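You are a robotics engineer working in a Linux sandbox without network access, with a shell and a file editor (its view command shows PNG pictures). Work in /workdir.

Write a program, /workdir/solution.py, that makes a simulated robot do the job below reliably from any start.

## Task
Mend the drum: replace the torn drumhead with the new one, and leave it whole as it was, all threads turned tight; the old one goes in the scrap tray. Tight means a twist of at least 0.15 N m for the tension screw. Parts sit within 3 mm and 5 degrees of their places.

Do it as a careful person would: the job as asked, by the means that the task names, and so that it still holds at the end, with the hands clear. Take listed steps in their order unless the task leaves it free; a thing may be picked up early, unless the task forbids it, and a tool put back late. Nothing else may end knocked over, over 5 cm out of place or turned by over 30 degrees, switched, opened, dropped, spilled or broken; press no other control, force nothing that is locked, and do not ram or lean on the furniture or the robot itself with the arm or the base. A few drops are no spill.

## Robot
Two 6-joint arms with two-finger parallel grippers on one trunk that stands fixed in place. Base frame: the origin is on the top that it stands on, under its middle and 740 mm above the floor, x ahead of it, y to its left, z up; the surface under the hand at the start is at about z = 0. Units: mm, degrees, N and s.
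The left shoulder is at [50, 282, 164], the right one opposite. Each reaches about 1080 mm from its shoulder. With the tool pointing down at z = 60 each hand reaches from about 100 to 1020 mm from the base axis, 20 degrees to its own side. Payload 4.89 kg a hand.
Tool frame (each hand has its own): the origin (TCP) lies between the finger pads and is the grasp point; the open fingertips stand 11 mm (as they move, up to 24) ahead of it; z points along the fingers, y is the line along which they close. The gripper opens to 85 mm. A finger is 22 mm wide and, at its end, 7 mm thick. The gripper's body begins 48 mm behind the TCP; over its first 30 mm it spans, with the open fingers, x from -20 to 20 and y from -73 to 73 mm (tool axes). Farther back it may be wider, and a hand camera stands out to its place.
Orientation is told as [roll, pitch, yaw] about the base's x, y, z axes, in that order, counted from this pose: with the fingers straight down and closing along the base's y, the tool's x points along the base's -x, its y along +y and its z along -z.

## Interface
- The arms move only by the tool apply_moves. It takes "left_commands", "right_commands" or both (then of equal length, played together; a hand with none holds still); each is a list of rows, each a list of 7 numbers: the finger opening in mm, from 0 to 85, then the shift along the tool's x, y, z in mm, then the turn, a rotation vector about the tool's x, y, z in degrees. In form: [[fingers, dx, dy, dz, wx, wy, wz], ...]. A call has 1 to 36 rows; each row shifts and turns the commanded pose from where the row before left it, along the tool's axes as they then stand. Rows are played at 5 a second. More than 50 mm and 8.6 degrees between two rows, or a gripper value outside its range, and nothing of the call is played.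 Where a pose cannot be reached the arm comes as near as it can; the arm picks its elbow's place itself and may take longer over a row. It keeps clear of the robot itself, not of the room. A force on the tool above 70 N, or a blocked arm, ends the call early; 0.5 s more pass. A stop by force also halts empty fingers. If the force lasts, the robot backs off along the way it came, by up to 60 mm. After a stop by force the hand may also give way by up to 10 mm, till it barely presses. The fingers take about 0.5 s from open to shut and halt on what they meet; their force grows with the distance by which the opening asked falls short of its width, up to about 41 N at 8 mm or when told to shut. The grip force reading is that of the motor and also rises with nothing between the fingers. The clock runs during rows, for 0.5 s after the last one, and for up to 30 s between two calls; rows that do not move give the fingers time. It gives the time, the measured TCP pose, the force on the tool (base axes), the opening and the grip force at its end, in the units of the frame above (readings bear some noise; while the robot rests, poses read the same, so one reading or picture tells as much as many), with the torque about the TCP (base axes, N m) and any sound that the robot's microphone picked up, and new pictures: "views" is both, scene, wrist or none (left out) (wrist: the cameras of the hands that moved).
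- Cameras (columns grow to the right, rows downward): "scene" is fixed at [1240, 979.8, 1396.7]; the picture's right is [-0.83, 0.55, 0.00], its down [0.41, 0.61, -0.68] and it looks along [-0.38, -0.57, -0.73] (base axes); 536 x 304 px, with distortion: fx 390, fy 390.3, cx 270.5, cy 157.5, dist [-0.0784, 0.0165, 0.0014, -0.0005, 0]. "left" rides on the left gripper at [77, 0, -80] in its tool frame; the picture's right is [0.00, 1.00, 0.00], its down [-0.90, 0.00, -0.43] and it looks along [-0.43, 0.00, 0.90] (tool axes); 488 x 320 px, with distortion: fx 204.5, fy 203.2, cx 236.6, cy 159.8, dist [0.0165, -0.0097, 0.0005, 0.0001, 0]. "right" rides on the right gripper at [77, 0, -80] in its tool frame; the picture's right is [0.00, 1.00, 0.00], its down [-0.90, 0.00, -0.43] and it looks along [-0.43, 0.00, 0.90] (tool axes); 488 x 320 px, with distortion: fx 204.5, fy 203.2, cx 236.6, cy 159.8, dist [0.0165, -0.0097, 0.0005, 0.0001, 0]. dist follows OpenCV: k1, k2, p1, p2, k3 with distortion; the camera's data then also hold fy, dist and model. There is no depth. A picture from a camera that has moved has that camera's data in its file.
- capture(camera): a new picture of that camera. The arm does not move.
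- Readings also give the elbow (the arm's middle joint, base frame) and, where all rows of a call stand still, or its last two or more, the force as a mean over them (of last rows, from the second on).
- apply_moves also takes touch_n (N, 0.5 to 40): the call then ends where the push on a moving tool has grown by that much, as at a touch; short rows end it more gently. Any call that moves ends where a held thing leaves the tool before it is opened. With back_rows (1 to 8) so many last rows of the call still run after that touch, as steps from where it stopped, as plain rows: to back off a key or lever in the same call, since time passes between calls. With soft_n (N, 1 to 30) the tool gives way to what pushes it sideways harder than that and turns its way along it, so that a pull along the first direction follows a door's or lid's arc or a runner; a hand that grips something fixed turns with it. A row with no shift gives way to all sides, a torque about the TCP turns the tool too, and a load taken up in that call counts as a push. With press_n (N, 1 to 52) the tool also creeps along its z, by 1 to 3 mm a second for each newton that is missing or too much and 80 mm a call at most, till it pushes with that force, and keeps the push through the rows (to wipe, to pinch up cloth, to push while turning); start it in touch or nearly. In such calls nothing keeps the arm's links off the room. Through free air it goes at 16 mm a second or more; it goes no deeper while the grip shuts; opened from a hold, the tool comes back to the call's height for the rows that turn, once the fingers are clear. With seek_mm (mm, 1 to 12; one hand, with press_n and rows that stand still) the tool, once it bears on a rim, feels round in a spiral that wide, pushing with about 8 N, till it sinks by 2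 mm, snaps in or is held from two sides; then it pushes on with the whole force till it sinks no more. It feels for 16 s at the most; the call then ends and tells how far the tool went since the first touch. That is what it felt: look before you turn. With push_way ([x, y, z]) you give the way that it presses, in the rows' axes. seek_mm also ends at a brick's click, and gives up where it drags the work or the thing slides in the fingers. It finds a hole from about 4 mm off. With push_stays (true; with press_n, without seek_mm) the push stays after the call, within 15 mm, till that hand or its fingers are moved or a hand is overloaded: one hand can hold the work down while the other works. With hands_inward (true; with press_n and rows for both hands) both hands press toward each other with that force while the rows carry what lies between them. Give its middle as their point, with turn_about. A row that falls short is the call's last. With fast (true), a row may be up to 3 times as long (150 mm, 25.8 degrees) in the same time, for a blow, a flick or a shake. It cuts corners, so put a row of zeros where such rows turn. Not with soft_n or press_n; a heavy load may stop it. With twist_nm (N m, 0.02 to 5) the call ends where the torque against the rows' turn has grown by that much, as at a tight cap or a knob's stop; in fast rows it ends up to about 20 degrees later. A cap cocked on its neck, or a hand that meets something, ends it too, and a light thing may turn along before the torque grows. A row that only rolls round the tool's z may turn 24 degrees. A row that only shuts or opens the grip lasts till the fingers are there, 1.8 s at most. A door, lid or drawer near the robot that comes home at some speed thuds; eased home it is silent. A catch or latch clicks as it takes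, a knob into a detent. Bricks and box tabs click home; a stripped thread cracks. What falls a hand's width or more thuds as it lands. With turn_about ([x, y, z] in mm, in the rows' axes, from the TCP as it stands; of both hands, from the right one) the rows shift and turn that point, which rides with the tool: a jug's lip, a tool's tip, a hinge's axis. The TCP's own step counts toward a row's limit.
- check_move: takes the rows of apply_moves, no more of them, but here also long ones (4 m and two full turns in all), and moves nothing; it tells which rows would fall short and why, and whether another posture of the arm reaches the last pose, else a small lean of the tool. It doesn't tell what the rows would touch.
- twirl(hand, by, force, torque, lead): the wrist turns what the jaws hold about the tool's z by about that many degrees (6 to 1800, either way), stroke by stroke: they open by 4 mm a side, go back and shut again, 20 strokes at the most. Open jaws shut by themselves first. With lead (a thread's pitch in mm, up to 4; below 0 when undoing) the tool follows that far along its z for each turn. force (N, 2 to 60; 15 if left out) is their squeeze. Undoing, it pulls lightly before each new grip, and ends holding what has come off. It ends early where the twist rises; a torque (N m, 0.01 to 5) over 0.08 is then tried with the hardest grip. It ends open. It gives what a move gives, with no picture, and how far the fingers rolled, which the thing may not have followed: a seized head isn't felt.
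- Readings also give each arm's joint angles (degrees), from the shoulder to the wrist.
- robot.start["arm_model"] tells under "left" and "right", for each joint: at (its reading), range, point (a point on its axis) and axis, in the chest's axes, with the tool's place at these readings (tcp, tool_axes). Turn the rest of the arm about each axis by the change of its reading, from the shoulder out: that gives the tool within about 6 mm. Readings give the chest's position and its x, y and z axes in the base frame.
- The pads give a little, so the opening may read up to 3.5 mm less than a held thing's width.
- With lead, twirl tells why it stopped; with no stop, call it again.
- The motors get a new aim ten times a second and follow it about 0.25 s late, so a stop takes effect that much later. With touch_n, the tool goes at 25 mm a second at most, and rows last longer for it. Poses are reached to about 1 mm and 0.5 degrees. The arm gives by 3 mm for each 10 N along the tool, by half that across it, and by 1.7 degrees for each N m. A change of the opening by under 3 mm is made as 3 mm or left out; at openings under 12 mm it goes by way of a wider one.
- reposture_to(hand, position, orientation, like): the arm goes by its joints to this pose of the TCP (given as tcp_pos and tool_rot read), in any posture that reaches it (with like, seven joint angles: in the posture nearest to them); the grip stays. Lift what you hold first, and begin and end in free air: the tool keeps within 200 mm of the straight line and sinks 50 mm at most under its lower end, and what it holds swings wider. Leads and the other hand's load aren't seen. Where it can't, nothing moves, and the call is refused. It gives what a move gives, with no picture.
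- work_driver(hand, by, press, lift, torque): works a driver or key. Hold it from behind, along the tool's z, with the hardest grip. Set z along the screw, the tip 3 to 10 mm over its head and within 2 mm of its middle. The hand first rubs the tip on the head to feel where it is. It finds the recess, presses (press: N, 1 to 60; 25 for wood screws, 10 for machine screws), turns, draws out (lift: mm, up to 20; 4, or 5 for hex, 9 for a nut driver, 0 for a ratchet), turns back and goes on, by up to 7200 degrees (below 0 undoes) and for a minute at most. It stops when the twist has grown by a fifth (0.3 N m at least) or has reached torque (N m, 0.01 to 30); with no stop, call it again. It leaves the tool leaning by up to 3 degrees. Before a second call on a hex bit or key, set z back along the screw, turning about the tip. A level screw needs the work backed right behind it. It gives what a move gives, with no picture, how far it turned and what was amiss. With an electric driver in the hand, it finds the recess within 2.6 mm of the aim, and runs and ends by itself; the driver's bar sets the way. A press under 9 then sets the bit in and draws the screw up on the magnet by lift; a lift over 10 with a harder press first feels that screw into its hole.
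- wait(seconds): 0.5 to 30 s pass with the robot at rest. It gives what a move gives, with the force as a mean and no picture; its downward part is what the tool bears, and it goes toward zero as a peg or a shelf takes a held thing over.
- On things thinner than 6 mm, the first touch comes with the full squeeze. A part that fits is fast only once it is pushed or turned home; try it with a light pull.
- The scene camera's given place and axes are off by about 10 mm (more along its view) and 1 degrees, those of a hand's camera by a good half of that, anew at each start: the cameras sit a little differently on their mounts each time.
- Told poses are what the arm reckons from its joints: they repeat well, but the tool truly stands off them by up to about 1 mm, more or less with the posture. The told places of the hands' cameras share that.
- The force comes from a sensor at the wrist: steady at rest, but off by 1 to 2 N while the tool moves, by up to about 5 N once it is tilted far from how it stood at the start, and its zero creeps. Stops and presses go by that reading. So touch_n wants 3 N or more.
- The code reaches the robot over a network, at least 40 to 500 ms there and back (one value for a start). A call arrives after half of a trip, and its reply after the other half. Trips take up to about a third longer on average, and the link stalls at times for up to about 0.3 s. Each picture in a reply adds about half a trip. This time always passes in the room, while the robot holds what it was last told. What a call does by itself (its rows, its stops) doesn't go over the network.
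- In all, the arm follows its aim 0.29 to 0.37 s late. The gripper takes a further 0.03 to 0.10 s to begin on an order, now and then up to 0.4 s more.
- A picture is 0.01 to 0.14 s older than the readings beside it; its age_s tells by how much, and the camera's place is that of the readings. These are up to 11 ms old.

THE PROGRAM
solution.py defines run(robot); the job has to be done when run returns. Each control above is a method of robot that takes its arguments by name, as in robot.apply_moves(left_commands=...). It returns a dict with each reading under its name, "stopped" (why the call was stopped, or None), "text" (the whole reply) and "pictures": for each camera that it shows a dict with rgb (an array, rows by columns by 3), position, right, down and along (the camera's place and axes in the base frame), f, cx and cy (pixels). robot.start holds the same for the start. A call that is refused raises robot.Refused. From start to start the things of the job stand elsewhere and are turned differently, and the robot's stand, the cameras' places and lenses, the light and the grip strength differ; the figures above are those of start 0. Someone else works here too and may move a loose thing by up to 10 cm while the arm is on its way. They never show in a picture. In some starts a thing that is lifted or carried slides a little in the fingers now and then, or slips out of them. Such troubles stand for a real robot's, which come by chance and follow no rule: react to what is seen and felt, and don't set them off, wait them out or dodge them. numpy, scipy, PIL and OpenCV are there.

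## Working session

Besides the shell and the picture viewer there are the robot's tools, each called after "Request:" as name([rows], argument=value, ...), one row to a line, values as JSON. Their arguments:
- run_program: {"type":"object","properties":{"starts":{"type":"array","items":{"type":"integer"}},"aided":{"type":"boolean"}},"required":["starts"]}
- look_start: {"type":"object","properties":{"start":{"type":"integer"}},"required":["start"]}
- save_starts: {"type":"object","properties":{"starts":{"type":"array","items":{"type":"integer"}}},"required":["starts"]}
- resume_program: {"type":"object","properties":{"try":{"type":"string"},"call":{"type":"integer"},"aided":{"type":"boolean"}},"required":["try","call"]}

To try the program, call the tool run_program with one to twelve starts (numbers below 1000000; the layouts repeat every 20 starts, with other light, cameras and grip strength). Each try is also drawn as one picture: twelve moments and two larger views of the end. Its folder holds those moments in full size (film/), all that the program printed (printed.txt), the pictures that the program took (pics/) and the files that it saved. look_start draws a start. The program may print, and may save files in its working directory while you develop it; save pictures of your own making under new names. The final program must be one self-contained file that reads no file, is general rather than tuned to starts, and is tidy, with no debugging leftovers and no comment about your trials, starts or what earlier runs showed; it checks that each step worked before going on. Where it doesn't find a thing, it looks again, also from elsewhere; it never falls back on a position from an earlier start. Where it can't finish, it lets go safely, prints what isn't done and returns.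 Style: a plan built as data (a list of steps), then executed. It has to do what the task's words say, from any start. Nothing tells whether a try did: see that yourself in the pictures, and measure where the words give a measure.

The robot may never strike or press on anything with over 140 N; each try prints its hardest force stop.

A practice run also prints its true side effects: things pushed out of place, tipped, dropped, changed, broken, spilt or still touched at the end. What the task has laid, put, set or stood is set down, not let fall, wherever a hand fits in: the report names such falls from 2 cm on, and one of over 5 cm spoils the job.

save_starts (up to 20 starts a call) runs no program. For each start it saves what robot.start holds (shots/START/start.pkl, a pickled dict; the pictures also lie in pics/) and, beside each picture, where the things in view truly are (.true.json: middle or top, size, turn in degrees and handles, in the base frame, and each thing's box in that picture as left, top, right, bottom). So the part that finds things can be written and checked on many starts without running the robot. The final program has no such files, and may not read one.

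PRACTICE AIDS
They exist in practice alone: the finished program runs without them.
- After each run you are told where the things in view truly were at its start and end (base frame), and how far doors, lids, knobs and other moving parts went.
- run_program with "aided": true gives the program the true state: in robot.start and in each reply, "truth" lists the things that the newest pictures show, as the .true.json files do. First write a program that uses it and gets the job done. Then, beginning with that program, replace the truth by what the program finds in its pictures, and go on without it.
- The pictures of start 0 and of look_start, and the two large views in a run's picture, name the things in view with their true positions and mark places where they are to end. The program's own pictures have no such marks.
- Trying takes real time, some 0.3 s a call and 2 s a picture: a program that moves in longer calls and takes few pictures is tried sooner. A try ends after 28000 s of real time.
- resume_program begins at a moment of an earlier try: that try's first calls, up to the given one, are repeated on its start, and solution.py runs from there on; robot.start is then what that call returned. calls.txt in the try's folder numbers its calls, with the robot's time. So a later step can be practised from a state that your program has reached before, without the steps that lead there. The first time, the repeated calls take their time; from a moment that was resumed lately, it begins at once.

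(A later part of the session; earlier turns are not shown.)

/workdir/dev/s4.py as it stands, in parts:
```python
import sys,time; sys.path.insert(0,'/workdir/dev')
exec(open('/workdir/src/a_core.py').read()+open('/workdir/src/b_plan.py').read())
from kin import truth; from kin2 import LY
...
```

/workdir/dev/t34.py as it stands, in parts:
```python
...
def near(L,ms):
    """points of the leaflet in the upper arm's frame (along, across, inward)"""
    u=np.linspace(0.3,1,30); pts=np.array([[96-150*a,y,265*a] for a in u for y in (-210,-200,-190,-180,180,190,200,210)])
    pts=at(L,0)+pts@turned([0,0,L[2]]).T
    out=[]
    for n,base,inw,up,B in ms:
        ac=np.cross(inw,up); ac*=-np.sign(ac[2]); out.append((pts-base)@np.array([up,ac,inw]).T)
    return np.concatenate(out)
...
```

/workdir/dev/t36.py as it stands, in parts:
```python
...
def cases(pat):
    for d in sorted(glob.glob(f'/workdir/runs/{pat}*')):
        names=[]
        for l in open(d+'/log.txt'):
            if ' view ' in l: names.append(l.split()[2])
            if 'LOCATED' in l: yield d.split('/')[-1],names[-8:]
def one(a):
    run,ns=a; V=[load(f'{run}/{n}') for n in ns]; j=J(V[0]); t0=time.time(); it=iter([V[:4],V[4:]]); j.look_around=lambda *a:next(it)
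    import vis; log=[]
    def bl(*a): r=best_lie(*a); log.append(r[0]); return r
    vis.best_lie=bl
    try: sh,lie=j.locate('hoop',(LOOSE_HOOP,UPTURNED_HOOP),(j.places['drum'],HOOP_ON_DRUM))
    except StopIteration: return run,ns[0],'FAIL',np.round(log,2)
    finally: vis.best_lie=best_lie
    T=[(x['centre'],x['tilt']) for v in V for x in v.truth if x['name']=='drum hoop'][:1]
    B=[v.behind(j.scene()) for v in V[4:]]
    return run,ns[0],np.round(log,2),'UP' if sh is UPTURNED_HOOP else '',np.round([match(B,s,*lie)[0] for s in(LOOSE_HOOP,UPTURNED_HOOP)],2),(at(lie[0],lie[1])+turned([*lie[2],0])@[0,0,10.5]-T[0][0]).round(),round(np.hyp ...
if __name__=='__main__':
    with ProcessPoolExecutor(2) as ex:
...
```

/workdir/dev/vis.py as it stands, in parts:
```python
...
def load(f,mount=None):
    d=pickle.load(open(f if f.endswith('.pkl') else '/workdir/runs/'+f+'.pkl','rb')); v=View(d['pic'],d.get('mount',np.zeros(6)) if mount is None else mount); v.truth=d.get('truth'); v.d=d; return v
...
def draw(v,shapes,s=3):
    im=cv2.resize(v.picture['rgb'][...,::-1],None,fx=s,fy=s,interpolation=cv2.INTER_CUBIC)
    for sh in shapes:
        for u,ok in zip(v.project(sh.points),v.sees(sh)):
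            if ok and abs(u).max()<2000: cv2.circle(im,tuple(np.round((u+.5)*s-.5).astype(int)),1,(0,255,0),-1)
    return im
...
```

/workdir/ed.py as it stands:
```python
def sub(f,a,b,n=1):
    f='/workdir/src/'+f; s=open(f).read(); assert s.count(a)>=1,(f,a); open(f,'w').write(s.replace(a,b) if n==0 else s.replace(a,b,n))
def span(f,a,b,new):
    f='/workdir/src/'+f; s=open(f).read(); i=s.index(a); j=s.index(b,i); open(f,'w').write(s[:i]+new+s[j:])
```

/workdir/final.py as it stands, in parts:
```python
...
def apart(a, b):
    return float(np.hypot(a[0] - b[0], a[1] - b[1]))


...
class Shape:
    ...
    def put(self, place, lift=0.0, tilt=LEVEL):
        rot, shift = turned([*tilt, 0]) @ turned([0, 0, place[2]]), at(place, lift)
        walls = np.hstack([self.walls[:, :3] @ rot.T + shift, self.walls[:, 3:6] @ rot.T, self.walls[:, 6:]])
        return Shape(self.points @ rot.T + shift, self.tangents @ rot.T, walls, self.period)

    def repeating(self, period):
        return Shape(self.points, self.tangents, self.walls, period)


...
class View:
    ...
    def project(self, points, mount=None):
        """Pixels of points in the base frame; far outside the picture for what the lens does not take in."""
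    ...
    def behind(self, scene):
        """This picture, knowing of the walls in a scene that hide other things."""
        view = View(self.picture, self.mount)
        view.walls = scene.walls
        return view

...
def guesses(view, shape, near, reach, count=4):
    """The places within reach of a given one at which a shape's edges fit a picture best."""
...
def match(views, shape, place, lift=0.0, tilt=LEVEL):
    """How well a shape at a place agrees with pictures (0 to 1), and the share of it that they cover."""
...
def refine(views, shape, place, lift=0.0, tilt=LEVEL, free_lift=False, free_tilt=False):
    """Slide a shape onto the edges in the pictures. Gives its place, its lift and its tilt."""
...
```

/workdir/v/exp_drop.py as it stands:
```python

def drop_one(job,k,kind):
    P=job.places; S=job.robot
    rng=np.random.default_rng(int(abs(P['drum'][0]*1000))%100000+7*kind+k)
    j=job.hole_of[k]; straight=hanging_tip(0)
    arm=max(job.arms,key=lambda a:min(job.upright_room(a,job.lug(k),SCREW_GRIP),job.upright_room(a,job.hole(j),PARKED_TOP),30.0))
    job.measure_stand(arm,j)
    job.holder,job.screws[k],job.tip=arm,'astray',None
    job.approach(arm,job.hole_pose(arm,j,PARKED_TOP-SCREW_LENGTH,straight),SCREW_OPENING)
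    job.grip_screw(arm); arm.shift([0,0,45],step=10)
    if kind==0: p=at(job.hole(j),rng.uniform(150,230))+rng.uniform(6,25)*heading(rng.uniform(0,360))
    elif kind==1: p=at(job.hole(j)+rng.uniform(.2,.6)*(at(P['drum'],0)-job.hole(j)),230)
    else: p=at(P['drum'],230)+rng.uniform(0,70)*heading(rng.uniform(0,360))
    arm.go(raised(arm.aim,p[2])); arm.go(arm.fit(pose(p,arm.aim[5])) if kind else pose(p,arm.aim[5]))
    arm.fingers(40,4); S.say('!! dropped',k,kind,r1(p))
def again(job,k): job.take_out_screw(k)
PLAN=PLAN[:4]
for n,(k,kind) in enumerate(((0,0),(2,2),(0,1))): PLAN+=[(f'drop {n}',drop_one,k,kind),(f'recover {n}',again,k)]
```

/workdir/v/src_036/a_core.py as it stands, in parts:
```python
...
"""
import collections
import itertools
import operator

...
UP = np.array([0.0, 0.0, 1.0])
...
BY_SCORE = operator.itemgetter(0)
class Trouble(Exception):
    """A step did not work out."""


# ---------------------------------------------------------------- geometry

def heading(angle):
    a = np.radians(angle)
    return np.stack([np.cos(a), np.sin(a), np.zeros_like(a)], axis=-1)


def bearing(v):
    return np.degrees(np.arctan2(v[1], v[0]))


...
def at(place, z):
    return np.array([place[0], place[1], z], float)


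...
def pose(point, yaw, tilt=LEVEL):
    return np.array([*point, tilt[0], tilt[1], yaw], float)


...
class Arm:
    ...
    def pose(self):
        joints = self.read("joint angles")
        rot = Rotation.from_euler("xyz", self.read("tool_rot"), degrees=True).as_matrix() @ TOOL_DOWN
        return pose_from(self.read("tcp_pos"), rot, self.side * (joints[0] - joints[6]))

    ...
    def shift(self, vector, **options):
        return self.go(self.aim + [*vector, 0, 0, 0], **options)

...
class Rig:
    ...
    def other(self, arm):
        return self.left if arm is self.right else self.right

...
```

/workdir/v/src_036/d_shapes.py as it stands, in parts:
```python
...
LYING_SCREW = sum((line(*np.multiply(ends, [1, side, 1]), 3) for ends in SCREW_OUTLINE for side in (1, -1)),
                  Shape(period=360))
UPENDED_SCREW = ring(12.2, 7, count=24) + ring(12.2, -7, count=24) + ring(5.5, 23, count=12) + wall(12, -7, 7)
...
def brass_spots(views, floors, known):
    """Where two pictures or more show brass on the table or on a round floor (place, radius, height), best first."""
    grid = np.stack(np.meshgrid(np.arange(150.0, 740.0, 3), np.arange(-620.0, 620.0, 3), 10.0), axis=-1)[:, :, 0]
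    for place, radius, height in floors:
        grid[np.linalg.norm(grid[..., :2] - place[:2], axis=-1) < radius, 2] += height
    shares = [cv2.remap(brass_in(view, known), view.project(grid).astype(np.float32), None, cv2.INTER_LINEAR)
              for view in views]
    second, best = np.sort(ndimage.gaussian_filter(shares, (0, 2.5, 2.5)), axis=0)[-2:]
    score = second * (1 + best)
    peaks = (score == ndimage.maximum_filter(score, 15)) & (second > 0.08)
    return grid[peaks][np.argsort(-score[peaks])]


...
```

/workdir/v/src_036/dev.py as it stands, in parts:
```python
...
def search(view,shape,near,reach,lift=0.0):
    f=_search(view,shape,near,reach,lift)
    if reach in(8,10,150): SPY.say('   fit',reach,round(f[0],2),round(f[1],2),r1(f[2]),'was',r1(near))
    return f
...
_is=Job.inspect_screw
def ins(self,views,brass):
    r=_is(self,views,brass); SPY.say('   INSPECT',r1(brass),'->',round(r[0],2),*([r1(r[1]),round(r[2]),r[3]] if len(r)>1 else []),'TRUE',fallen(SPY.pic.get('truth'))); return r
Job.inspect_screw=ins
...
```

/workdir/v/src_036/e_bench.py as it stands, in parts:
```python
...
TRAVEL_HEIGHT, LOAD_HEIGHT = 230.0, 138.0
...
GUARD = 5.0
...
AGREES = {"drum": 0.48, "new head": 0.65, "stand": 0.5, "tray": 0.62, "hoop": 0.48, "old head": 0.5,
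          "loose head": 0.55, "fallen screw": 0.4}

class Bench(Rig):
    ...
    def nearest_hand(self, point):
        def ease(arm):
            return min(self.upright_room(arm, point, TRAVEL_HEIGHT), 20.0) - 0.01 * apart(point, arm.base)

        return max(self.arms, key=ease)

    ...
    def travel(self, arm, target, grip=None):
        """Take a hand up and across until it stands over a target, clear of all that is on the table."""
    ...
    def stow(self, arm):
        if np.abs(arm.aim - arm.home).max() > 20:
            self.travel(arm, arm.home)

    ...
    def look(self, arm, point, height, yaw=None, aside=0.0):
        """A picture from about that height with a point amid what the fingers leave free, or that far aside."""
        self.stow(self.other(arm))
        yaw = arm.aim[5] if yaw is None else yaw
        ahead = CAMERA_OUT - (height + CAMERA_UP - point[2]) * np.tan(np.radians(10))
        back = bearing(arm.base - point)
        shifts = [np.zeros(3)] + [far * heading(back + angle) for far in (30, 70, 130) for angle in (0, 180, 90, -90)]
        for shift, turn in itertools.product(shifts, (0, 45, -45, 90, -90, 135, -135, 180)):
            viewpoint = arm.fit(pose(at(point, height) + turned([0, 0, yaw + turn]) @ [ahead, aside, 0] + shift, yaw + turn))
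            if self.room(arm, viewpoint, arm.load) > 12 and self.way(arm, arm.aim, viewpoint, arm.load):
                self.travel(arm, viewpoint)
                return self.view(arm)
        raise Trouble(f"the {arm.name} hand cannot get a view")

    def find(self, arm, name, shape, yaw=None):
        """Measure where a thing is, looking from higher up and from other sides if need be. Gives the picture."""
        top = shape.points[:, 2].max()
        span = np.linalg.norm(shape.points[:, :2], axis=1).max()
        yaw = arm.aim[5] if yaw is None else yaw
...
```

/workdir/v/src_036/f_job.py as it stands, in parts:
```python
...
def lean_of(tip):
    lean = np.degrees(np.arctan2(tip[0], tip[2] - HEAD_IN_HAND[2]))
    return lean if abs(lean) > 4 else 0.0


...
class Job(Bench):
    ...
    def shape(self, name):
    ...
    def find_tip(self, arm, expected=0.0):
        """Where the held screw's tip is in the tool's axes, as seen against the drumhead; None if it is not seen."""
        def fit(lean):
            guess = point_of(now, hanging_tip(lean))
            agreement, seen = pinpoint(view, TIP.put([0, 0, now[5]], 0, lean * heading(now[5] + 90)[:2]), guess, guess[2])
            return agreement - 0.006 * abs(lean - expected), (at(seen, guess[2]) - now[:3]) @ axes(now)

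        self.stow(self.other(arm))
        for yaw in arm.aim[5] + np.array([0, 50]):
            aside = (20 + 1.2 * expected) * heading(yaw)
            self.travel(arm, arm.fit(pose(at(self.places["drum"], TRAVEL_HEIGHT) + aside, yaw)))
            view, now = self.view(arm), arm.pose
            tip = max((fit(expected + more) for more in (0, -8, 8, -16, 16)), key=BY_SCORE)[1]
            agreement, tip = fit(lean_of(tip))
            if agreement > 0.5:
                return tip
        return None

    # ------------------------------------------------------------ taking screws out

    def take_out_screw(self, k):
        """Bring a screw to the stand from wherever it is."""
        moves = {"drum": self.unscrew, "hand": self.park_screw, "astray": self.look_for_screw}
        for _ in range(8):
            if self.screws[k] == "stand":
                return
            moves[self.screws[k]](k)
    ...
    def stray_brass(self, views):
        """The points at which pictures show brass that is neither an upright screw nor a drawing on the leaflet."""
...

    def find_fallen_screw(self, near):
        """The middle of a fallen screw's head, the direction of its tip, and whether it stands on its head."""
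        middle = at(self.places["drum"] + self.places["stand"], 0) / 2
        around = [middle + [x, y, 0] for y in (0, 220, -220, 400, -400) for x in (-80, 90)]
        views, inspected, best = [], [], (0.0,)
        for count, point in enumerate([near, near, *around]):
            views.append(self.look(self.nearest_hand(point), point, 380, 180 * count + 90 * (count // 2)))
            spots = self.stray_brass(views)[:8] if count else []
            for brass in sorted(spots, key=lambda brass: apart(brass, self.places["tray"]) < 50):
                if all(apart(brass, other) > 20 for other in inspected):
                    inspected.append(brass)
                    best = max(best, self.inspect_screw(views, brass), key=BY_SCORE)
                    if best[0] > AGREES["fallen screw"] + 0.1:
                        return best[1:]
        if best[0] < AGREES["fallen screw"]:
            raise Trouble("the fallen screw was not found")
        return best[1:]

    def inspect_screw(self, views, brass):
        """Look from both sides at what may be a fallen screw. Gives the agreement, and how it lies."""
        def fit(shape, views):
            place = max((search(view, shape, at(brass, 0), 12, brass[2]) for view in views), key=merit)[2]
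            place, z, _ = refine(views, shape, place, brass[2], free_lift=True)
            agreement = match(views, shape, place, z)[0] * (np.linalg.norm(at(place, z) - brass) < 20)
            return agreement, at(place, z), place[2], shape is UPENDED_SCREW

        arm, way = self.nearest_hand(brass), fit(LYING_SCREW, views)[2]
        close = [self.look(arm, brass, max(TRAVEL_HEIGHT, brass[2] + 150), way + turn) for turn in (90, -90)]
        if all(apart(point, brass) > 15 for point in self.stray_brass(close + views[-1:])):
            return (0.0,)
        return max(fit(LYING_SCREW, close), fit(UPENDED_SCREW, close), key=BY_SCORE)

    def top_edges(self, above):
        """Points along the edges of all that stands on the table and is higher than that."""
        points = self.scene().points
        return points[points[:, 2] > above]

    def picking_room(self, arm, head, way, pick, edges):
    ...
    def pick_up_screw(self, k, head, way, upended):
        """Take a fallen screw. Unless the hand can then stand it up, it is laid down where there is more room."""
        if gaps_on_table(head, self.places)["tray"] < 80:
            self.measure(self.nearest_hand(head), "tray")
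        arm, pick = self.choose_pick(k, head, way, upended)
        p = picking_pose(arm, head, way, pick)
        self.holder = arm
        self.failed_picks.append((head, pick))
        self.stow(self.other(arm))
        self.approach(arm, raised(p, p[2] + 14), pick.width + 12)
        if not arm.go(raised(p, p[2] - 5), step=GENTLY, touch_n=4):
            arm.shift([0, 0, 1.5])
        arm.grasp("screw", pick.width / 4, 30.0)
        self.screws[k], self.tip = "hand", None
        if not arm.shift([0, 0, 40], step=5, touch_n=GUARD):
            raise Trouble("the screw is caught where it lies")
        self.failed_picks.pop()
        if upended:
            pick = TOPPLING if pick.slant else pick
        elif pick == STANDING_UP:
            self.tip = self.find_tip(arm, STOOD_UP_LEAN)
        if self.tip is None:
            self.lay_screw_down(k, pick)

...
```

View /tmp/a.png

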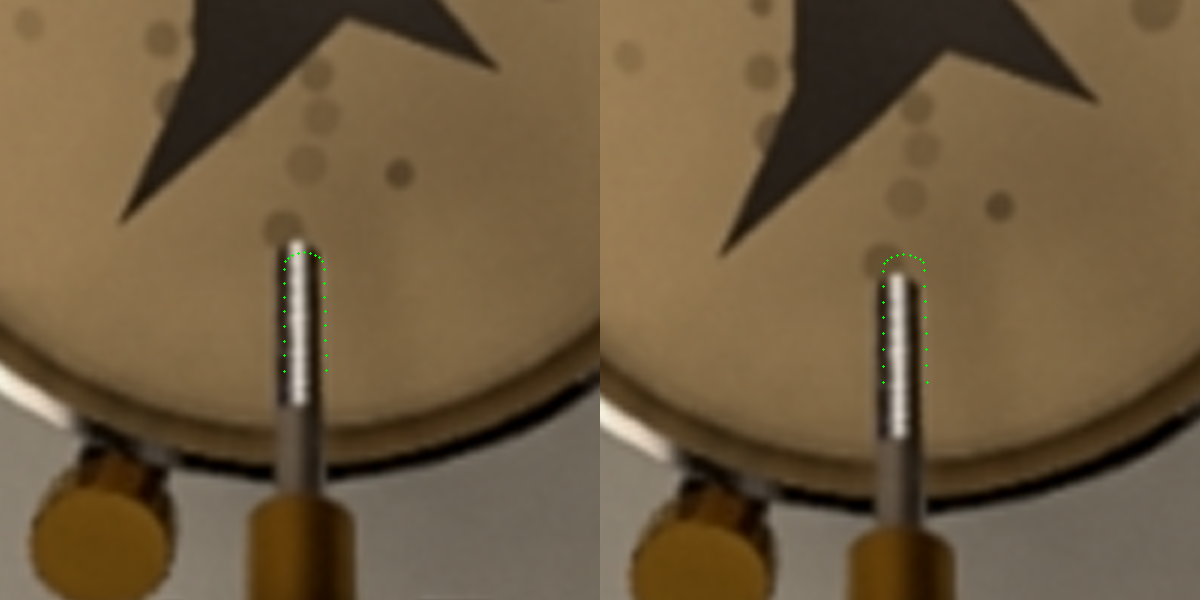

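```bash
cd /workdir/dev; cat > t40.py <<'EOF'
from t36 import *
def icases(pat):
    for d in sorted(glob.glob(f'/workdir/runs/{pat}*')):
        names=[]
        for l in open(d+'/log.txt'):
            if ' view ' in l: names.append(l.split()[2])
            if 'INSPECT' in l:
                brass=np.array(eval(l[l.index('['):l.index(']')+1])); T=eval(l.split('TRUE')[1])
                yield d.split('/')[-1],list(names),brass,float(l.split('->')[1].split()[0]),T
if __name__=='__main__':
  rows=[]
  for run,ns,b,a,T in icases('036'):
    if T and apart(b,T[0][0])<35 and a<.5:
        ims=[]
        for n in ns[-2:]:
            v=load(f'{run}/{n}'); u=v.project(np.array(T[0][0],float)).astype(int); im=cv2.copyMakeBorder(v.picture['rgb'][...,::-1],60,60,60,60,0)
            ims.append(cv2.resize(im[u[1]+20:u[1]+100,u[0]+20:u[0]+100],None,fx=4,fy=4,interpolation=cv2.INTER_CUBIC))
        rows.append(np.hstack(ims)); print(run,ns[-2:],a,T)
  rows=[rows[i] for i in(0,1,2,3,5,6)]
  cv2.imwrite('/tmp/a.png',np.vstack([np.hstack(rows[i:i+2]) for i in(0,2,4)]))
EOF
python t40.py
```

```text
036_start141 ['v0176r', 'v0178r'] 0.39 [([540.0, -39.0, 9.0], 129.0, 79)]
036_start141 ['v0266r', 'v0268r'] 0.42 [([540.0, -39.0, 9.0], 129.0, 79)]
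036_start141 ['v0512r', 'v0514r'] 0.46 [([490.0, -62.0, 34.0], 19.0, 180)]
036_start141 ['v0623r', 'v0625r'] 0.41 [([490.0, -64.0, 34.0], 29.0, 180)]
036_start141 ['v0691r', 'v0693r'] 0.0 [([490.0, -64.0, 34.0], 29.0, 180)]
036_start141 ['v0695r', 'v0697r'] 0.0 [([490.0, -64.0, 34.0], 29.0, 180)]
036_start141 ['v0725r', 'v0727r'] 0.42 [([490.0, -64.0, 34.0], 29.0, 180)]
036_start143 ['v0292l', 'v0294l'] 0.38 [([460.0, 81.0, 11.0], -5.0, 86)]
036_start143 ['v0346l', 'v0348l'] 0.33 [([460.0, 81.0, 11.0], -5.0, 86)]
036_start143 ['v0421l', 'v0423l'] 0.3 [([460.0, 81.0, 11.0], -5.0, 86)]
036_start143 ['v0473l', 'v0475l'] 0.29 [([460.0, 81.0, 11.0], -5.0, 86)]
036_start143 ['v0527l', 'v0529l'] 0.28 [([460.0, 81.0, 11.0], -5.0, 86)]
```

View /tmp/a.png

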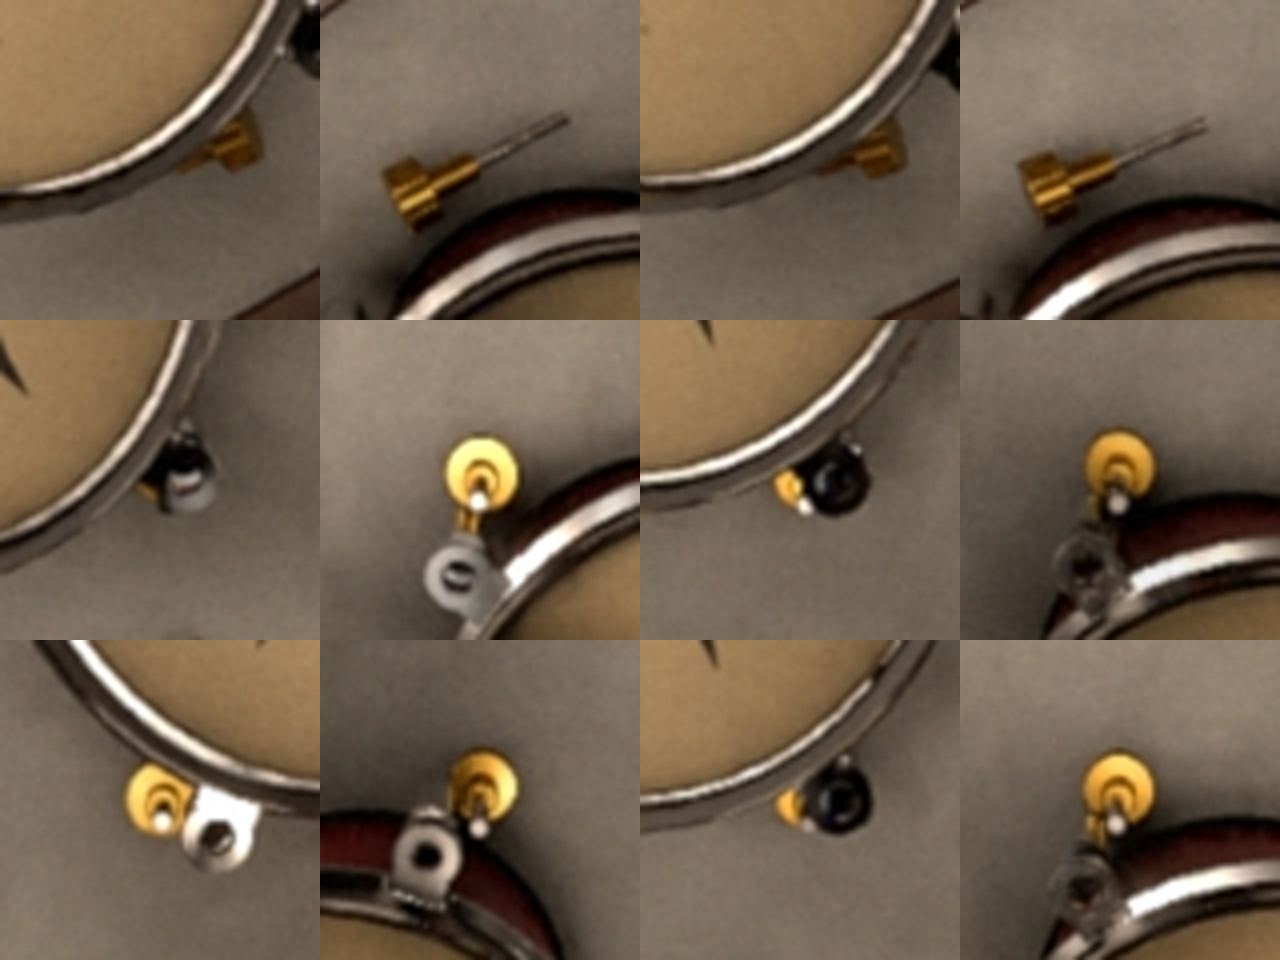

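```bash
cd /workdir/dev; cat > t41.py <<'EOF'
from t40 import *
rows=[]
for run,ns,b,a,T in icases('036_start143'):
    if T and apart(b,T[0][0])<35 and a<.5:
        ims=[]
        for n in ns[-2:]:
            v=load(f'{run}/{n}'); u=v.project(np.array(T[0][0],float)).astype(int); im=cv2.copyMakeBorder(v.picture['rgb'][...,::-1],60,60,60,60,0)
            ims.append(cv2.resize(im[u[1]+20:u[1]+100,u[0]+20:u[0]+100],None,fx=4,fy=4,interpolation=cv2.INTER_CUBIC))
        rows.append(np.hstack(ims))
cv2.imwrite('/tmp/a.png',np.hstack(rows[:2]))
EOF
python t41.py; cd ..; grep -B4 -m1 'cannot get a view' runs/036_start141/log.txt | cut -c1-150
```

```text
#245 view v0245l [('drum', [563.0, -134.0, 50.0], 99.0, 0), ('new', [410.0, -320.0, 40.0], 90.0, 0), ('hoop', [563.0, -134.0, 102.0], 99.0, 0), ('crew
#246 t=626.9 l [339.8, 328.3, 400.2] [0.0, 0.0, 0.2] F [0.2, 0.1, 0.2] T [-0.01, 0.03, -0.01] o 40.3 0.0 
#247 t=630.3 r [478.4, -411.0, 380.3] [0.0, 0.2, 90.1] F [0.2, -0.2, -0.4] T [0.01, 0.02, 0.02] o 85.1 0.1 
#248 view v0248r [('drum', [563.0, -134.0, 50.0], 99.0, 0), ('new', [410.0, -320.0, 40.0], 90.0, 0), ('hoop', [563.0, -134.0, 102.0], 99.0, 0), ('crew
!! TROUBLE Trouble('the right hand cannot get a view')
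```

View /tmp/a.png

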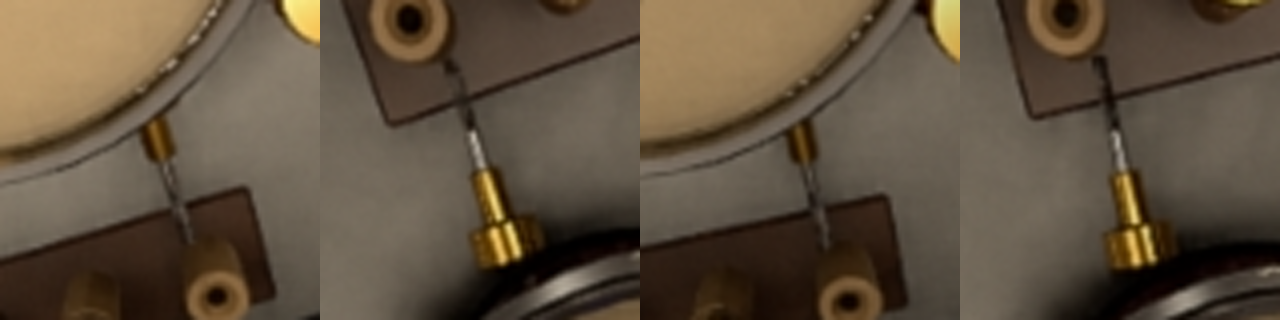

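```bash
cd /workdir; cat > /tmp/e.py <<'EOF'
from ed import *
sub('a_core.py','import collections\n','import collections\nimport contextlib\n')
sub('a_core.py','''    """A step did not work out."""
''','''    """A step did not work out."""


class NoView(Trouble):
    """A hand cannot get to where it would see a point."""
''')
sub('e_bench.py','raise Trouble(f"the {arm.name} hand cannot get a view")','raise NoView(f"the {arm.name} hand cannot get a view")')
sub('e_bench.py','"fallen screw": 0.4}','"fallen screw": 0.42}')
span('f_job.py','        self.stow(self.other(arm))\n        for yaw in arm.aim[5] + np.array([0, 50]):','    # ------------------------------------------------------------ taking screws out','''        self.stow(self.other(arm))
        tips = []
        for yaw in arm.aim[5] + np.arange(0, 120, 25):
            aside = (20 + 1.2 * expected) * heading(yaw)
            self.travel(arm, arm.fit(pose(at(self.places["drum"], TRAVEL_HEIGHT) + aside, yaw)))
            view, now = self.view(arm), arm.pose
            tip = max((fit(expected + more) for more in (0, -8, 8, -16, 16)), key=BY_SCORE)[1]
            agreement, tip = fit(lean_of(tip))
            if agreement > 0.5:
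                alike = [other for other in tips if np.linalg.norm(tip - other) < 1.3]
                if alike:
                    return np.mean([tip, *alike], axis=0)
                tips.append(tip)
        return None

''')
sub('f_job.py','''"""Where the held screw's tip is in the tool's axes, as seen against the drumhead; None if it is not seen."""''','''"""Where the held screw's tip is in the tool's axes, if two pictures against the drumhead agree on it."""''')
span('f_job.py','    def find_fallen_screw(','    def top_edges(','''    def find_fallen_screw(self, near):
        """The middle of a fallen screw's head, the direction of its tip, and whether it stands on its head."""
        middle = at(self.places["drum"] + self.places["stand"], 0) / 2
        around = [middle + [x, y, 0] for y in (0, 220, -220, 400, -400) for x in (-80, 90)]
        views, inspected, best = [], [], (0.0,)
        for count, point in enumerate([near, near, *around]):
            with contextlib.suppress(NoView):
                views.append(self.look(self.nearest_hand(point), point, 380, 180 * count + 90 * (count // 2)))
            spots = self.stray_brass(views)[:8] if len(views) > 1 else []
            for brass in sorted(spots, key=lambda brass: apart(brass, self.places["tray"]) < 50):
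                if all(apart(brass, other) > 20 for other in inspected):
                    inspected.append(brass)
                    with contextlib.suppress(NoView):
                        best = max(best, self.inspect_screw(brass), key=BY_SCORE)
                    if best[0] > AGREES["fallen screw"] + 0.08:
                        return best[1:]
        if best[0] < AGREES["fallen screw"]:
            raise Trouble("the fallen screw was not found")
        return best[1:]

    def inspect_screw(self, brass):
        """Look from three open sides at what may be a fallen screw. Gives the agreement, and how it lies."""
        def fit(shape):
            starts = [search(view, shape, at(brass, 0), 12, brass[2])[2] for view in views]
            lies = [refine(views, shape, start, brass[2], free_lift=True)[:2] for start in starts]
            place, z = max(lies, key=lambda lie: match(views, shape, *lie))
            agreement = match(views, shape, place, z)[0] * (np.linalg.norm(at(place, z) - brass) < 20)
            return agreement, at(place, z), place[2], shape is UPENDED_SCREW

        arm, height, scene = self.nearest_hand(brass), max(TRAVEL_HEIGHT, brass[2] + 150), self.scene()
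        neighbour = min((self.places[name] for name in ("drum", "new head")), key=lambda place: apart(place, brass))
        views = [self.look(arm, brass, height, bearing(neighbour - brass) + turn).behind(scene) for turn in (-80, 0, 80)]
        if all(apart(point, brass) > 15 for point in self.stray_brass(views)):
            return (0.0,)
        return max(fit(LYING_SCREW), fit(UPENDED_SCREW), key=BY_SCORE)

''')
sub('f_job.py','''        if not arm.shift([0, 0, 40], step=5, touch_n=GUARD):
            raise Trouble("the screw is caught where it lies")
''','''        if not arm.shift([0, 0, 40], step=5, touch_n=GUARD):
            arm.shift(22 * heading(bearing(head - self.places["drum"])) - 2 * UP, step=3)
            if not arm.shift([0, 0, 40], step=5, touch_n=GUARD):
                raise Trouble("the screw is caught where it lies")
''')
sub('d_shapes.py','np.arange(150.0, 740.0, 3)','np.arange(150.0, 725.0, 3)')
sub('dev.py','def ins(self,views,brass):\n    r=_is(self,views,brass)','def ins(self,brass):\n    r=_is(self,brass)')
EOF
PYTHONPATH=. python /tmp/e.py; sed -n 286,296p src/f_job.py; cat res.py; grep -n "recover 0\|recover 2" runs/036_start14[13]/log.txt | cut -c1-100; grep -n "TIP\|v028[0-9]l" runs/036_start143/log.txt | cut -c1-60
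```

```text
            self.play({arm: [raised(aim, aim[2] + pull)] * 4})
            if (unloaded - arm.force)[2] > 2.2:
                arm.go(aim)
                return True
            if arm.pose[2] > height + 2.5:
                break
        return False

    def touch_down(self, arm, point, z):
        """Bring the held screw's tip over a point and lower it towards z. Gives how far short it stops."""
        above = tip_pose(self.tip, at(point, point_of(arm.aim, self.tip)[2]), arm.aim[5])
"""res.py RUN 'step' [experiment.py]: build solution.py that goes on from that step; prints the call number"""
import sys,glob,pickle,base64,subprocess,numpy as np
run,step=sys.argv[1:3]
f=glob.glob(f'runs/{run}/state_*{step.replace(" ","_")}*.pkl'); assert len(f)==1,f
d=pickle.load(open(f[0],'rb')); name=f[0].split('state_')[1][:-4].replace('_',' ')
def plain(x):
    if isinstance(x,np.ndarray): return f'np.array({x.tolist()})'
    if isinstance(x,dict): return '{'+','.join(f'{k!r}:{plain(v)}' for k,v in x.items())+'}'
    if isinstance(x,(tuple,list)): return '('+''.join(plain(v)+',' for v in x)+')'
    if isinstance(x,np.generic): return repr(x.item())
    return repr(x)
open('v/resume.py','w').write(f'''
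_init=Job.__init__
def init(self,robot):
    _init(self,robot); self.__dict__.update({plain(d['state'])})
    self.holder=getattr(self,self.holder) if self.holder else None
    for a,m in zip(self.arms,{plain(d['mounts'])}): self.mounts[a][:]=m
    robot.n={d['n']}
Job.__init__=init
PLAN=PLAN[[s[0] for s in PLAN].index({name!r}):]
''')
subprocess.run(['./mk.sh','src/dev.py','v/resume.py',*sys.argv[3:]]); print('call',d['n'])
runs/036_start141/log.txt:187:== STEP recover 0 call 161 
runs/036_start141/log.txt:645:== STEP recover 2 call 497 
runs/036_start143/log.txt:176:== STEP recover 0 call 152 
261:   TIP ([40.0, -2.0, 62.6], 41)
340:#282 view v0282l [('drum', [471.0, -36.0, 50.0], 88.0, 0
349:#284 view v0284l [('drum', [471.0, -36.0, 50.0], 88.0, 0
352:#286 view v0286l [('drum', [471.0, -36.0, 50.0], 88.0, 0
356:#288 view v0288l [('drum', [471.0, -36.0, 50.0], 88.0, 0
```

```bash
cd /workdir; sed -i "s#'v/resume.py',\*sys.argv\[3:\]\]#*sys.argv[3:],'v/resume.py']#" res.py; python res.py 036_start143 'recover 0' v/exp_drop.py; sed -n 279,282p runs/036_start143/calls.txt | cut -c1-100
```

```text
call 152
279 560.1 s apply_moves
280 561.7 s apply_moves
281 565.1 s apply_moves
282 565.3 s capture
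```

Request:
resume_program(try="036_start143", call=280, aided=true)

```text
start 143: the program ran to its end; ended at 1257 s after 318 calls; force stops 0; side effects: none; picture: runs/037_start143/film.png
truly, at the start (base frame, mm): small drum middle [468.0, -37.0, 50.0], turned 86.0 degrees; new drumhead middle [429.0, -341.0, 40.0], turned 72.0 degrees; drum hoop middle [468.0, -37.0, 102.0], turned 86.0 degrees; tension screw middle [405.0, 36.0, 94.0], turned 86.0 degrees; tension screw middle [395.0, -99.0, 94.0], turned 86.0 degrees; tension screw middle [531.0, -109.0, 94.0], turned 86.0 degrees; tension screw middle [541.0, 26.0, 94.0], turned 86.0 degrees; torn drumhead middle [468.0, -37.0, 92.0], turned 86.0 degrees; scrap tray top [448.0, 269.0, 5.0], turned 87.0 degrees; drumhead stand middle [429.0, -341.0, 24.0], turned 72.0 degrees; screw stand middle [532.0, 112.0, 23.0], turned 86.0 degrees; scrap tray middle [448.0, 269.0, 14.0], turned 87.0 degrees; drum leaflet middle [203.0, -60.0, 133.0], turned 90.0 degrees
truly, at the end (base frame, mm): small drum middle [471.0, -36.0, 50.0], turned 88.0 degrees; new drumhead middle [429.0, -341.0, 40.0], turned 72.0 degrees; drum hoop middle [471.0, -36.0, 102.0], turned 88.0 degrees; tension screw middle [405.0, 34.0, 94.0], turned 88.0 degrees; tension screw middle [508.0, 120.0, 41.0], turned -122.0 degrees; tension screw middle [536.0, -107.0, 94.0], turned 88.0 degrees; tension screw middle [460.0, 81.0, 11.0], turned -5.0 degrees; torn drumhead middle [471.0, -36.0, 92.0], turned 88.0 degrees; scrap tray top [448.0, 270.0, 5.0], turned 87.0 degrees; drumhead stand middle [429.0, -341.0, 24.0], turned 72.0 degrees; scrap tray middle [448.0, 270.0, 14.0], turned 87.0 degrees
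recover 0: the fallen screw was not found
recover 0: the fallen screw was not found
recover 0: the fallen screw was not found
recover 0: the fallen screw was not found
recover 0: the fallen screw was not found
Not done: recover 0; drop 1; recover 1; drop 2; recover 2
time 1256.6 calls 470 cpu 25
```

```bash
cd /workdir; grep -E '^!!|PICK|INSPECT|TIP' runs/037_start143/log.txt | cut -c1-150 | head -14; cd dev; cat > t41.py <<'EOF'
from t40 import *
rows=[]
for run,ns,b,a,T in icases('037_start143'):
    if T and apart(b,T[0][0])<40:
        ims=[]
        for n in ns[-3:]:
            v=load(f'{run}/{n}'); u=v.project(np.array(T[0][0],float)).astype(int); im=cv2.copyMakeBorder(v.picture['rgb'][...,::-1],60,60,60,60,0)
            ims.append(cv2.resize(im[u[1]+20:u[1]+100,u[0]+20:u[0]+100],None,fx=4,fy=4,interpolation=cv2.INTER_CUBIC))
        rows.append(np.hstack(ims)); print(ns[-3:],b,a)
if rows: cv2.imwrite('/tmp/a.png',rows[0])
EOF
python t41.py
```

```text
   INSPECT [447.0, 232.0, 10.0] -> 0.0 TRUE [([460.0, 81.0, 11.0], -5.0, 86)]
   INSPECT [459.0, 70.0, 10.0] -> 0.0 TRUE [([460.0, 81.0, 11.0], -5.0, 86)]
   INSPECT [450.0, 292.0, 10.0] -> 0.41 [438.1, 291.4, 14.4] -96 False TRUE [([460.0, 81.0, 11.0], -5.0, 86)]
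!! TROUBLE Trouble('the fallen screw was not found')
   INSPECT [459.0, 70.0, 10.0] -> 0.0 TRUE [([460.0, 81.0, 11.0], -5.0, 86)]
   INSPECT [564.0, -119.0, 10.0] -> 0.0 TRUE [([460.0, 81.0, 11.0], -5.0, 86)]
   INSPECT [444.0, 271.0, 10.0] -> 0.0 TRUE [([460.0, 81.0, 11.0], -5.0, 86)]
   INSPECT [444.0, 235.0, 10.0] -> 0.0 TRUE [([460.0, 81.0, 11.0], -5.0, 86)]
   INSPECT [447.0, 292.0, 10.0] -> 0.4 [436.6, 291.1, 12.4] -94 False TRUE [([460.0, 81.0, 11.0], -5.0, 86)]
!! TROUBLE Trouble('the fallen screw was not found')
   INSPECT [459.0, 70.0, 10.0] -> 0.0 TRUE [([460.0, 81.0, 11.0], -5.0, 86)]
   INSPECT [564.0, -119.0, 10.0] -> 0.0 TRUE [([460.0, 81.0, 11.0], -5.0, 86)]
   INSPECT [447.0, 292.0, 10.0] -> 0.39 [432.6, 284.5, 12.2] -89 False TRUE [([460.0, 81.0, 11.0], -5.0, 86)]
   INSPECT [447.0, 232.0, 10.0] -> 0.0 TRUE [([460.0, 81.0, 11.0], -5.0, 86)]
['v0178l', 'v0180l', 'v0182l'] [459.  70.  10.] 0.0
['v0228l', 'v0230l', 'v0232l'] [459.  70.  10.] 0.0
['v0298l', 'v0300l', 'v0302l'] [459.  70.  10.] 0.0
['v0360l', 'v0362l', 'v0364l'] [459.  73.  10.] 0.0
['v0431l', 'v0433l', 'v0435l'] [459.  73.  10.] 0.0
```

```bash
cd /workdir; cat > /tmp/e.py <<'EOF'
from ed import *
span('f_job.py','    def inspect_screw(','    def top_edges(','''    def inspect_screw(self, near):
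        """Look from three open sides at what may be a fallen screw. Gives the agreement, and how it lies."""
        def fit(shape, brass):
            starts = [search(view, shape, at(brass, 0), 15, brass[2])[2] for view in views]
            lies = [refine(views, shape, start, brass[2], free_lift=True)[:2] for start in starts]
            place, z = max(lies, key=lambda lie: match(views, shape, *lie))
            agreement = match(views, shape, place, z)[0] * (np.linalg.norm(at(place, z) - brass) < 22)
            return agreement, at(place, z), place[2], shape is UPENDED_SCREW

        arm, height, scene = self.nearest_hand(near), max(TRAVEL_HEIGHT, near[2] + 150), self.scene()
        neighbour = min((self.places[name] for name in ("drum", "new head")), key=lambda place: apart(place, near))
        views = [self.look(arm, near, height, bearing(neighbour - near) + turn).behind(scene) for turn in (-80, 0, 80)]
        spots = [brass for brass in self.stray_brass(views) if apart(brass, near) < 30]
        fits = [fit(shape, brass) for shape in (LYING_SCREW, UPENDED_SCREW) for brass in spots[:2]]
        return max(fits, key=BY_SCORE, default=(0.0,))

''')
EOF
PYTHONPATH=. python /tmp/e.py; cd dev; cat > t42.py <<'EOF'
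from t40 import *
def one(c):
    run,ns,b,a,T=c; V=[load(f'{run}/{n}') for n in ns[-3:]]; j=J(V[0]); it=iter(V); j.look=lambda *a:next(it); t0=time.time()
    r=j.inspect_screw(b); return run,ns[-1],b,a,'->',round(r[0],2),r[1:],T,round(time.time()-t0)
if __name__=='__main__':
    with ProcessPoolExecutor(2) as ex:
        for r in ex.map(one,list(icases(sys.argv[1]))): print(*r)
EOF
OMP_NUM_THREADS=1 python t42.py 037 | cut -c1-200
```

```text
037_start143 v0174l [447. 232.  10.] 0.0 -> 0.0 () [([460.0, 81.0, 11.0], -5.0, 86)] 0
037_start143 v0182l [459.  70.  10.] 0.0 -> 0.4 (array([458.99,  58.84,  14.47]), np.float64(-24.043679756749558), False) [([460.0, 81.0, 11.0], -5.0, 86)] 1
037_start143 v0192l [450. 292.  10.] 0.41 -> 0.41 (array([438.12, 291.4 ,  14.24]), np.float64(-95.83655741583087), False) [([460.0, 81.0, 11.0], -5.0, 86)] 1
037_start143 v0232l [459.  70.  10.] 0.0 -> 0.41 (array([464.13,  58.49,  15.  ]), np.float64(-17.286781165505325), False) [([460.0, 81.0, 11.0], -5.0, 86)] 1
037_start143 v0243r [ 564. -119.   10.] 0.0 -> 0.0 () [([460.0, 81.0, 11.0], -5.0, 86)] 0
037_start143 v0250l [444. 271.  10.] 0.0 -> 0.39 (array([437.25, 290.65,  14.04]), np.float64(-94.52332270563132), False) [([460.0, 81.0, 11.0], -5.0, 86)] 1
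037_start143 v0256l [444. 235.  10.] 0.0 -> 0.0 () [([460.0, 81.0, 11.0], -5.0, 86)] 0
037_start143 v0270l [447. 292.  10.] 0.4 -> 0.4 (array([436.61, 291.05,  12.53]), np.float64(-93.6005129147962), False) [([460.0, 81.0, 11.0], -5.0, 86)] 1
037_start143 v0302l [459.  70.  10.] 0.0 -> 0.44 (array([459.13,  58.92,  16.2 ]), np.float64(-23.569554156805562), False) [([460.0, 81.0, 11.0], -5.0, 86)] 1
037_start143 v0313r [ 564. -119.   10.] 0.0 -> 0.0 () [([460.0, 81.0, 11.0], -5.0, 86)] 0
037_start143 v0326l [447. 292.  10.] 0.39 -> 0.4 (array([436.54, 290.99,  12.29]), np.float64(-93.54408491577908), False) [([460.0, 81.0, 11.0], -5.0, 86)] 1
037_start143 v0332l [447. 232.  10.] 0.0 -> 0.0 () [([460.0, 81.0, 11.0], -5.0, 86)] 0
037_start143 v0364l [459.  73.  10.] 0.0 -> 0.4 (array([459.19,  58.95,  15.45]), np.float64(-23.38212649726558), False) [([460.0, 81.0, 11.0], -5.0, 86)] 1
037_start143 v0375r [ 564. -119.   10.] 0.0 -> 0.0 () [([460.0, 81.0, 11.0], -5.0, 86)] 0
037_start143 v0382l [447. 238.  10.] 0.0 -> 0.0 () [([460.0, 81.0, 11.0], -5.0, 86)] 0
037_start143 v0388l [447. 304.  10.] 0.41 -> 0.41 (array([437.97, 291.55,  13.86]), np.float64(-95.64488462628337), False) [([460.0, 81.0, 11.0], -5.0, 86)] 1
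037_start143 v0405l [447. 274.  10.] 0.0 -> 0.4 (array([436.49, 290.61,  13.27]), np.float64(-93.49770444498444), False) [([460.0, 81.0, 11.0], -5.0, 86)] 1
037_start143 v0435l [459.  73.  10.] 0.0 -> 0.39 (array([462.55,  57.81,  14.64]), np.float64(-24.263555491471028), False) [([460.0, 81.0, 11.0], -5.0, 86)] 1
037_start143 v0445l [447. 289.  10.] 0.39 -> 0.41 (array([437.45, 291.26,  14.3 ]), np.float64(-94.57046964659445), False) [([460.0, 81.0, 11.0], -5.0, 86)] 1
037_start143 v0459l [447. 238.  10.] 0.0 -> 0.0 () [([460.0, 81.0, 11.0], -5.0, 86)] 0
```

```bash
cd /workdir/dev; cat > t43.py <<'EOF'
from t40 import *
V=[load(f'037_start143/{n}') for n in ['v0178l', 'v0180l', 'v0182l']]; j=J(V[0]); sc=j.scene(); B=[v.behind(sc) for v in V]
print(j.stray_brass(B)[:4])
pl,z,_=refine(B,LYING_SCREW,np.array([458,55,85.]),13,free_lift=True); print(pl,z,match(B,LYING_SCREW,pl,z),[match([v],LYING_SCREW,pl,z) for v in B])
for v in B: print(search(v,LYING_SCREW,np.array([459,58,0.]),15,10),guesses(v,LYING_SCREW.put([0,0,0],10),np.array([459,58,0.]),15))
ims=[]
for v in B:
    im=draw(v,[LYING_SCREW.put(pl,z)],5); u=(v.project(np.array([460,81,11.]))*5).astype(int); im=cv2.copyMakeBorder(im,200,200,200,200,0); ims.append(im[u[1]:u[1]+400,u[0]:u[0]+400])
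cv2.imwrite('/tmp/a.png',np.hstack(ims))
EOF
python t43.py
```

```text
[[456.  55.  10.]
 [447. 268.  10.]
 [447. 238.  10.]]
[455.87  55.08  82.8 ] 18.208936537282813 (0.570548158710369, 1.0) [(0.593642997923639, 1.0), (0.6437080695555675, 1.0), (0.4742934086519006, 1.0)]
(0.5138575412674903, 1.0, array([468.  ,  45.7 ,  -9.37])) [array([459.  ,  60.5 , -24.69]), array([469.  ,  43.  ,  -8.76])]
(0.4124883901522639, 1.0, array([461.98,  56.5 , -23.34])) [array([461.5 ,  58.  , -24.69])]
(0.4449513178737428, 1.0, array([ 470.71,   42.66, -180.28])) [array([456.5 ,  68.  , -24.69]), array([469.  ,  58.  , -20.71]), array([ 471.5,   43. , -180. ])]
```

View /tmp/a.png

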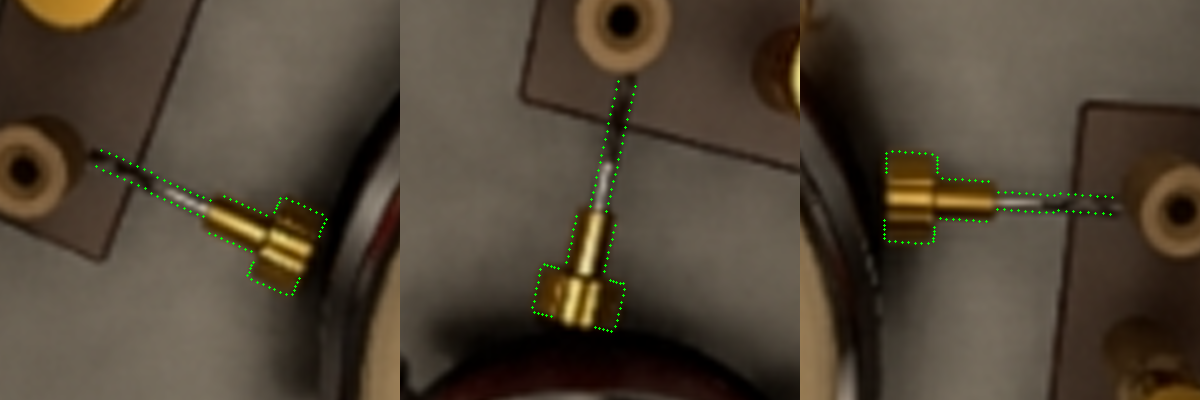

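```bash
cd /workdir; cat > /tmp/e.py <<'EOF'
from ed import *
sub('f_job.py','''            starts = [search(view, shape, at(brass, 0), 15, brass[2])[2] for view in views]
            lies = [refine(views, shape, start, brass[2], free_lift=True)[:2] for start in starts]
''','''            sector = shape.put([0, 0, 0], brass[2]).repeating(min(shape.period, 45))
            starts = [start for view in views for yaw in np.arange(0, max(shape.period, 1), 45)
                      for start in guesses(view, sector, at(brass, yaw), 12, 1)]
            lies = [refine(views, shape, start, brass[2], free_lift=True)[:2] for start in [at(brass, 0), *starts]]
''')
EOF
PYTHONPATH=. python /tmp/e.py; cd dev; OMP_NUM_THREADS=1 python t42.py 037 | cut -c1-160 | grep -v '0.0 ()'
```

```text
037_start143 v0182l [459.  70.  10.] 0.0 -> 0.57 (array([455.84,  55.07,  18.15]), np.float64(82.73464565391083), False) [([460.0, 81.0, 11.0], -5.0, 86)] 2
037_start143 v0192l [450. 292.  10.] 0.41 -> 0.41 (array([436.55, 291.02,  12.06]), np.float64(266.1745842755441), False) [([460.0, 81.0, 11.0], -5.0, 86)] 2
037_start143 v0232l [459.  70.  10.] 0.0 -> 0.53 (array([455.83,  55.31,  18.21]), np.float64(82.46809370752713), False) [([460.0, 81.0, 11.0], -5.0, 86)] 2
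037_start143 v0250l [444. 271.  10.] 0.0 -> 0.39 (array([436.48, 290.6 ,  11.83]), np.float64(266.3998035486263), False) [([460.0, 81.0, 11.0], -5.0, 86)] 2
037_start143 v0270l [447. 292.  10.] 0.4 -> 0.4 (array([436.67, 291.06,  12.37]), np.float64(266.2833894357386), False) [([460.0, 81.0, 11.0], -5.0, 86)] 2
037_start143 v0302l [459.  70.  10.] 0.0 -> 0.54 (array([455.97,  55.35,  17.97]), np.float64(82.77790912432661), False) [([460.0, 81.0, 11.0], -5.0, 86)] 2
037_start143 v0326l [447. 292.  10.] 0.39 -> 0.37 (array([436.2 , 286.01,  11.89]), np.float64(266.61027081188314), False) [([460.0, 81.0, 11.0], -5.0, 86)] 2
037_start143 v0364l [459.  73.  10.] 0.0 -> 0.56 (array([455.84,  55.32,  18.08]), np.float64(82.7396293704271), False) [([460.0, 81.0, 11.0], -5.0, 86)] 2
037_start143 v0388l [447. 304.  10.] 0.41 -> 0.41 (array([438.04, 291.58,  14.03]), np.float64(264.20579223190146), False) [([460.0, 81.0, 11.0], -5.0, 86)] 2
037_start143 v0405l [447. 274.  10.] 0.0 -> 0.4 (array([436.4 , 290.55,  13.51]), np.float64(266.63995277026356), False) [([460.0, 81.0, 11.0], -5.0, 86)] 2
037_start143 v0435l [459.  73.  10.] 0.0 -> 0.27 (array([456.54,  55.87,   3.92]), np.float64(0.0), True) [([460.0, 81.0, 11.0], -5.0, 86)] 2
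037_start143 v0445l [447. 289.  10.] 0.39 -> 0.41 (array([436.66, 290.97,  11.91]), np.float64(266.36881981943185), False) [([460.0, 81.0, 11.0], -5.0, 86)] 2
```

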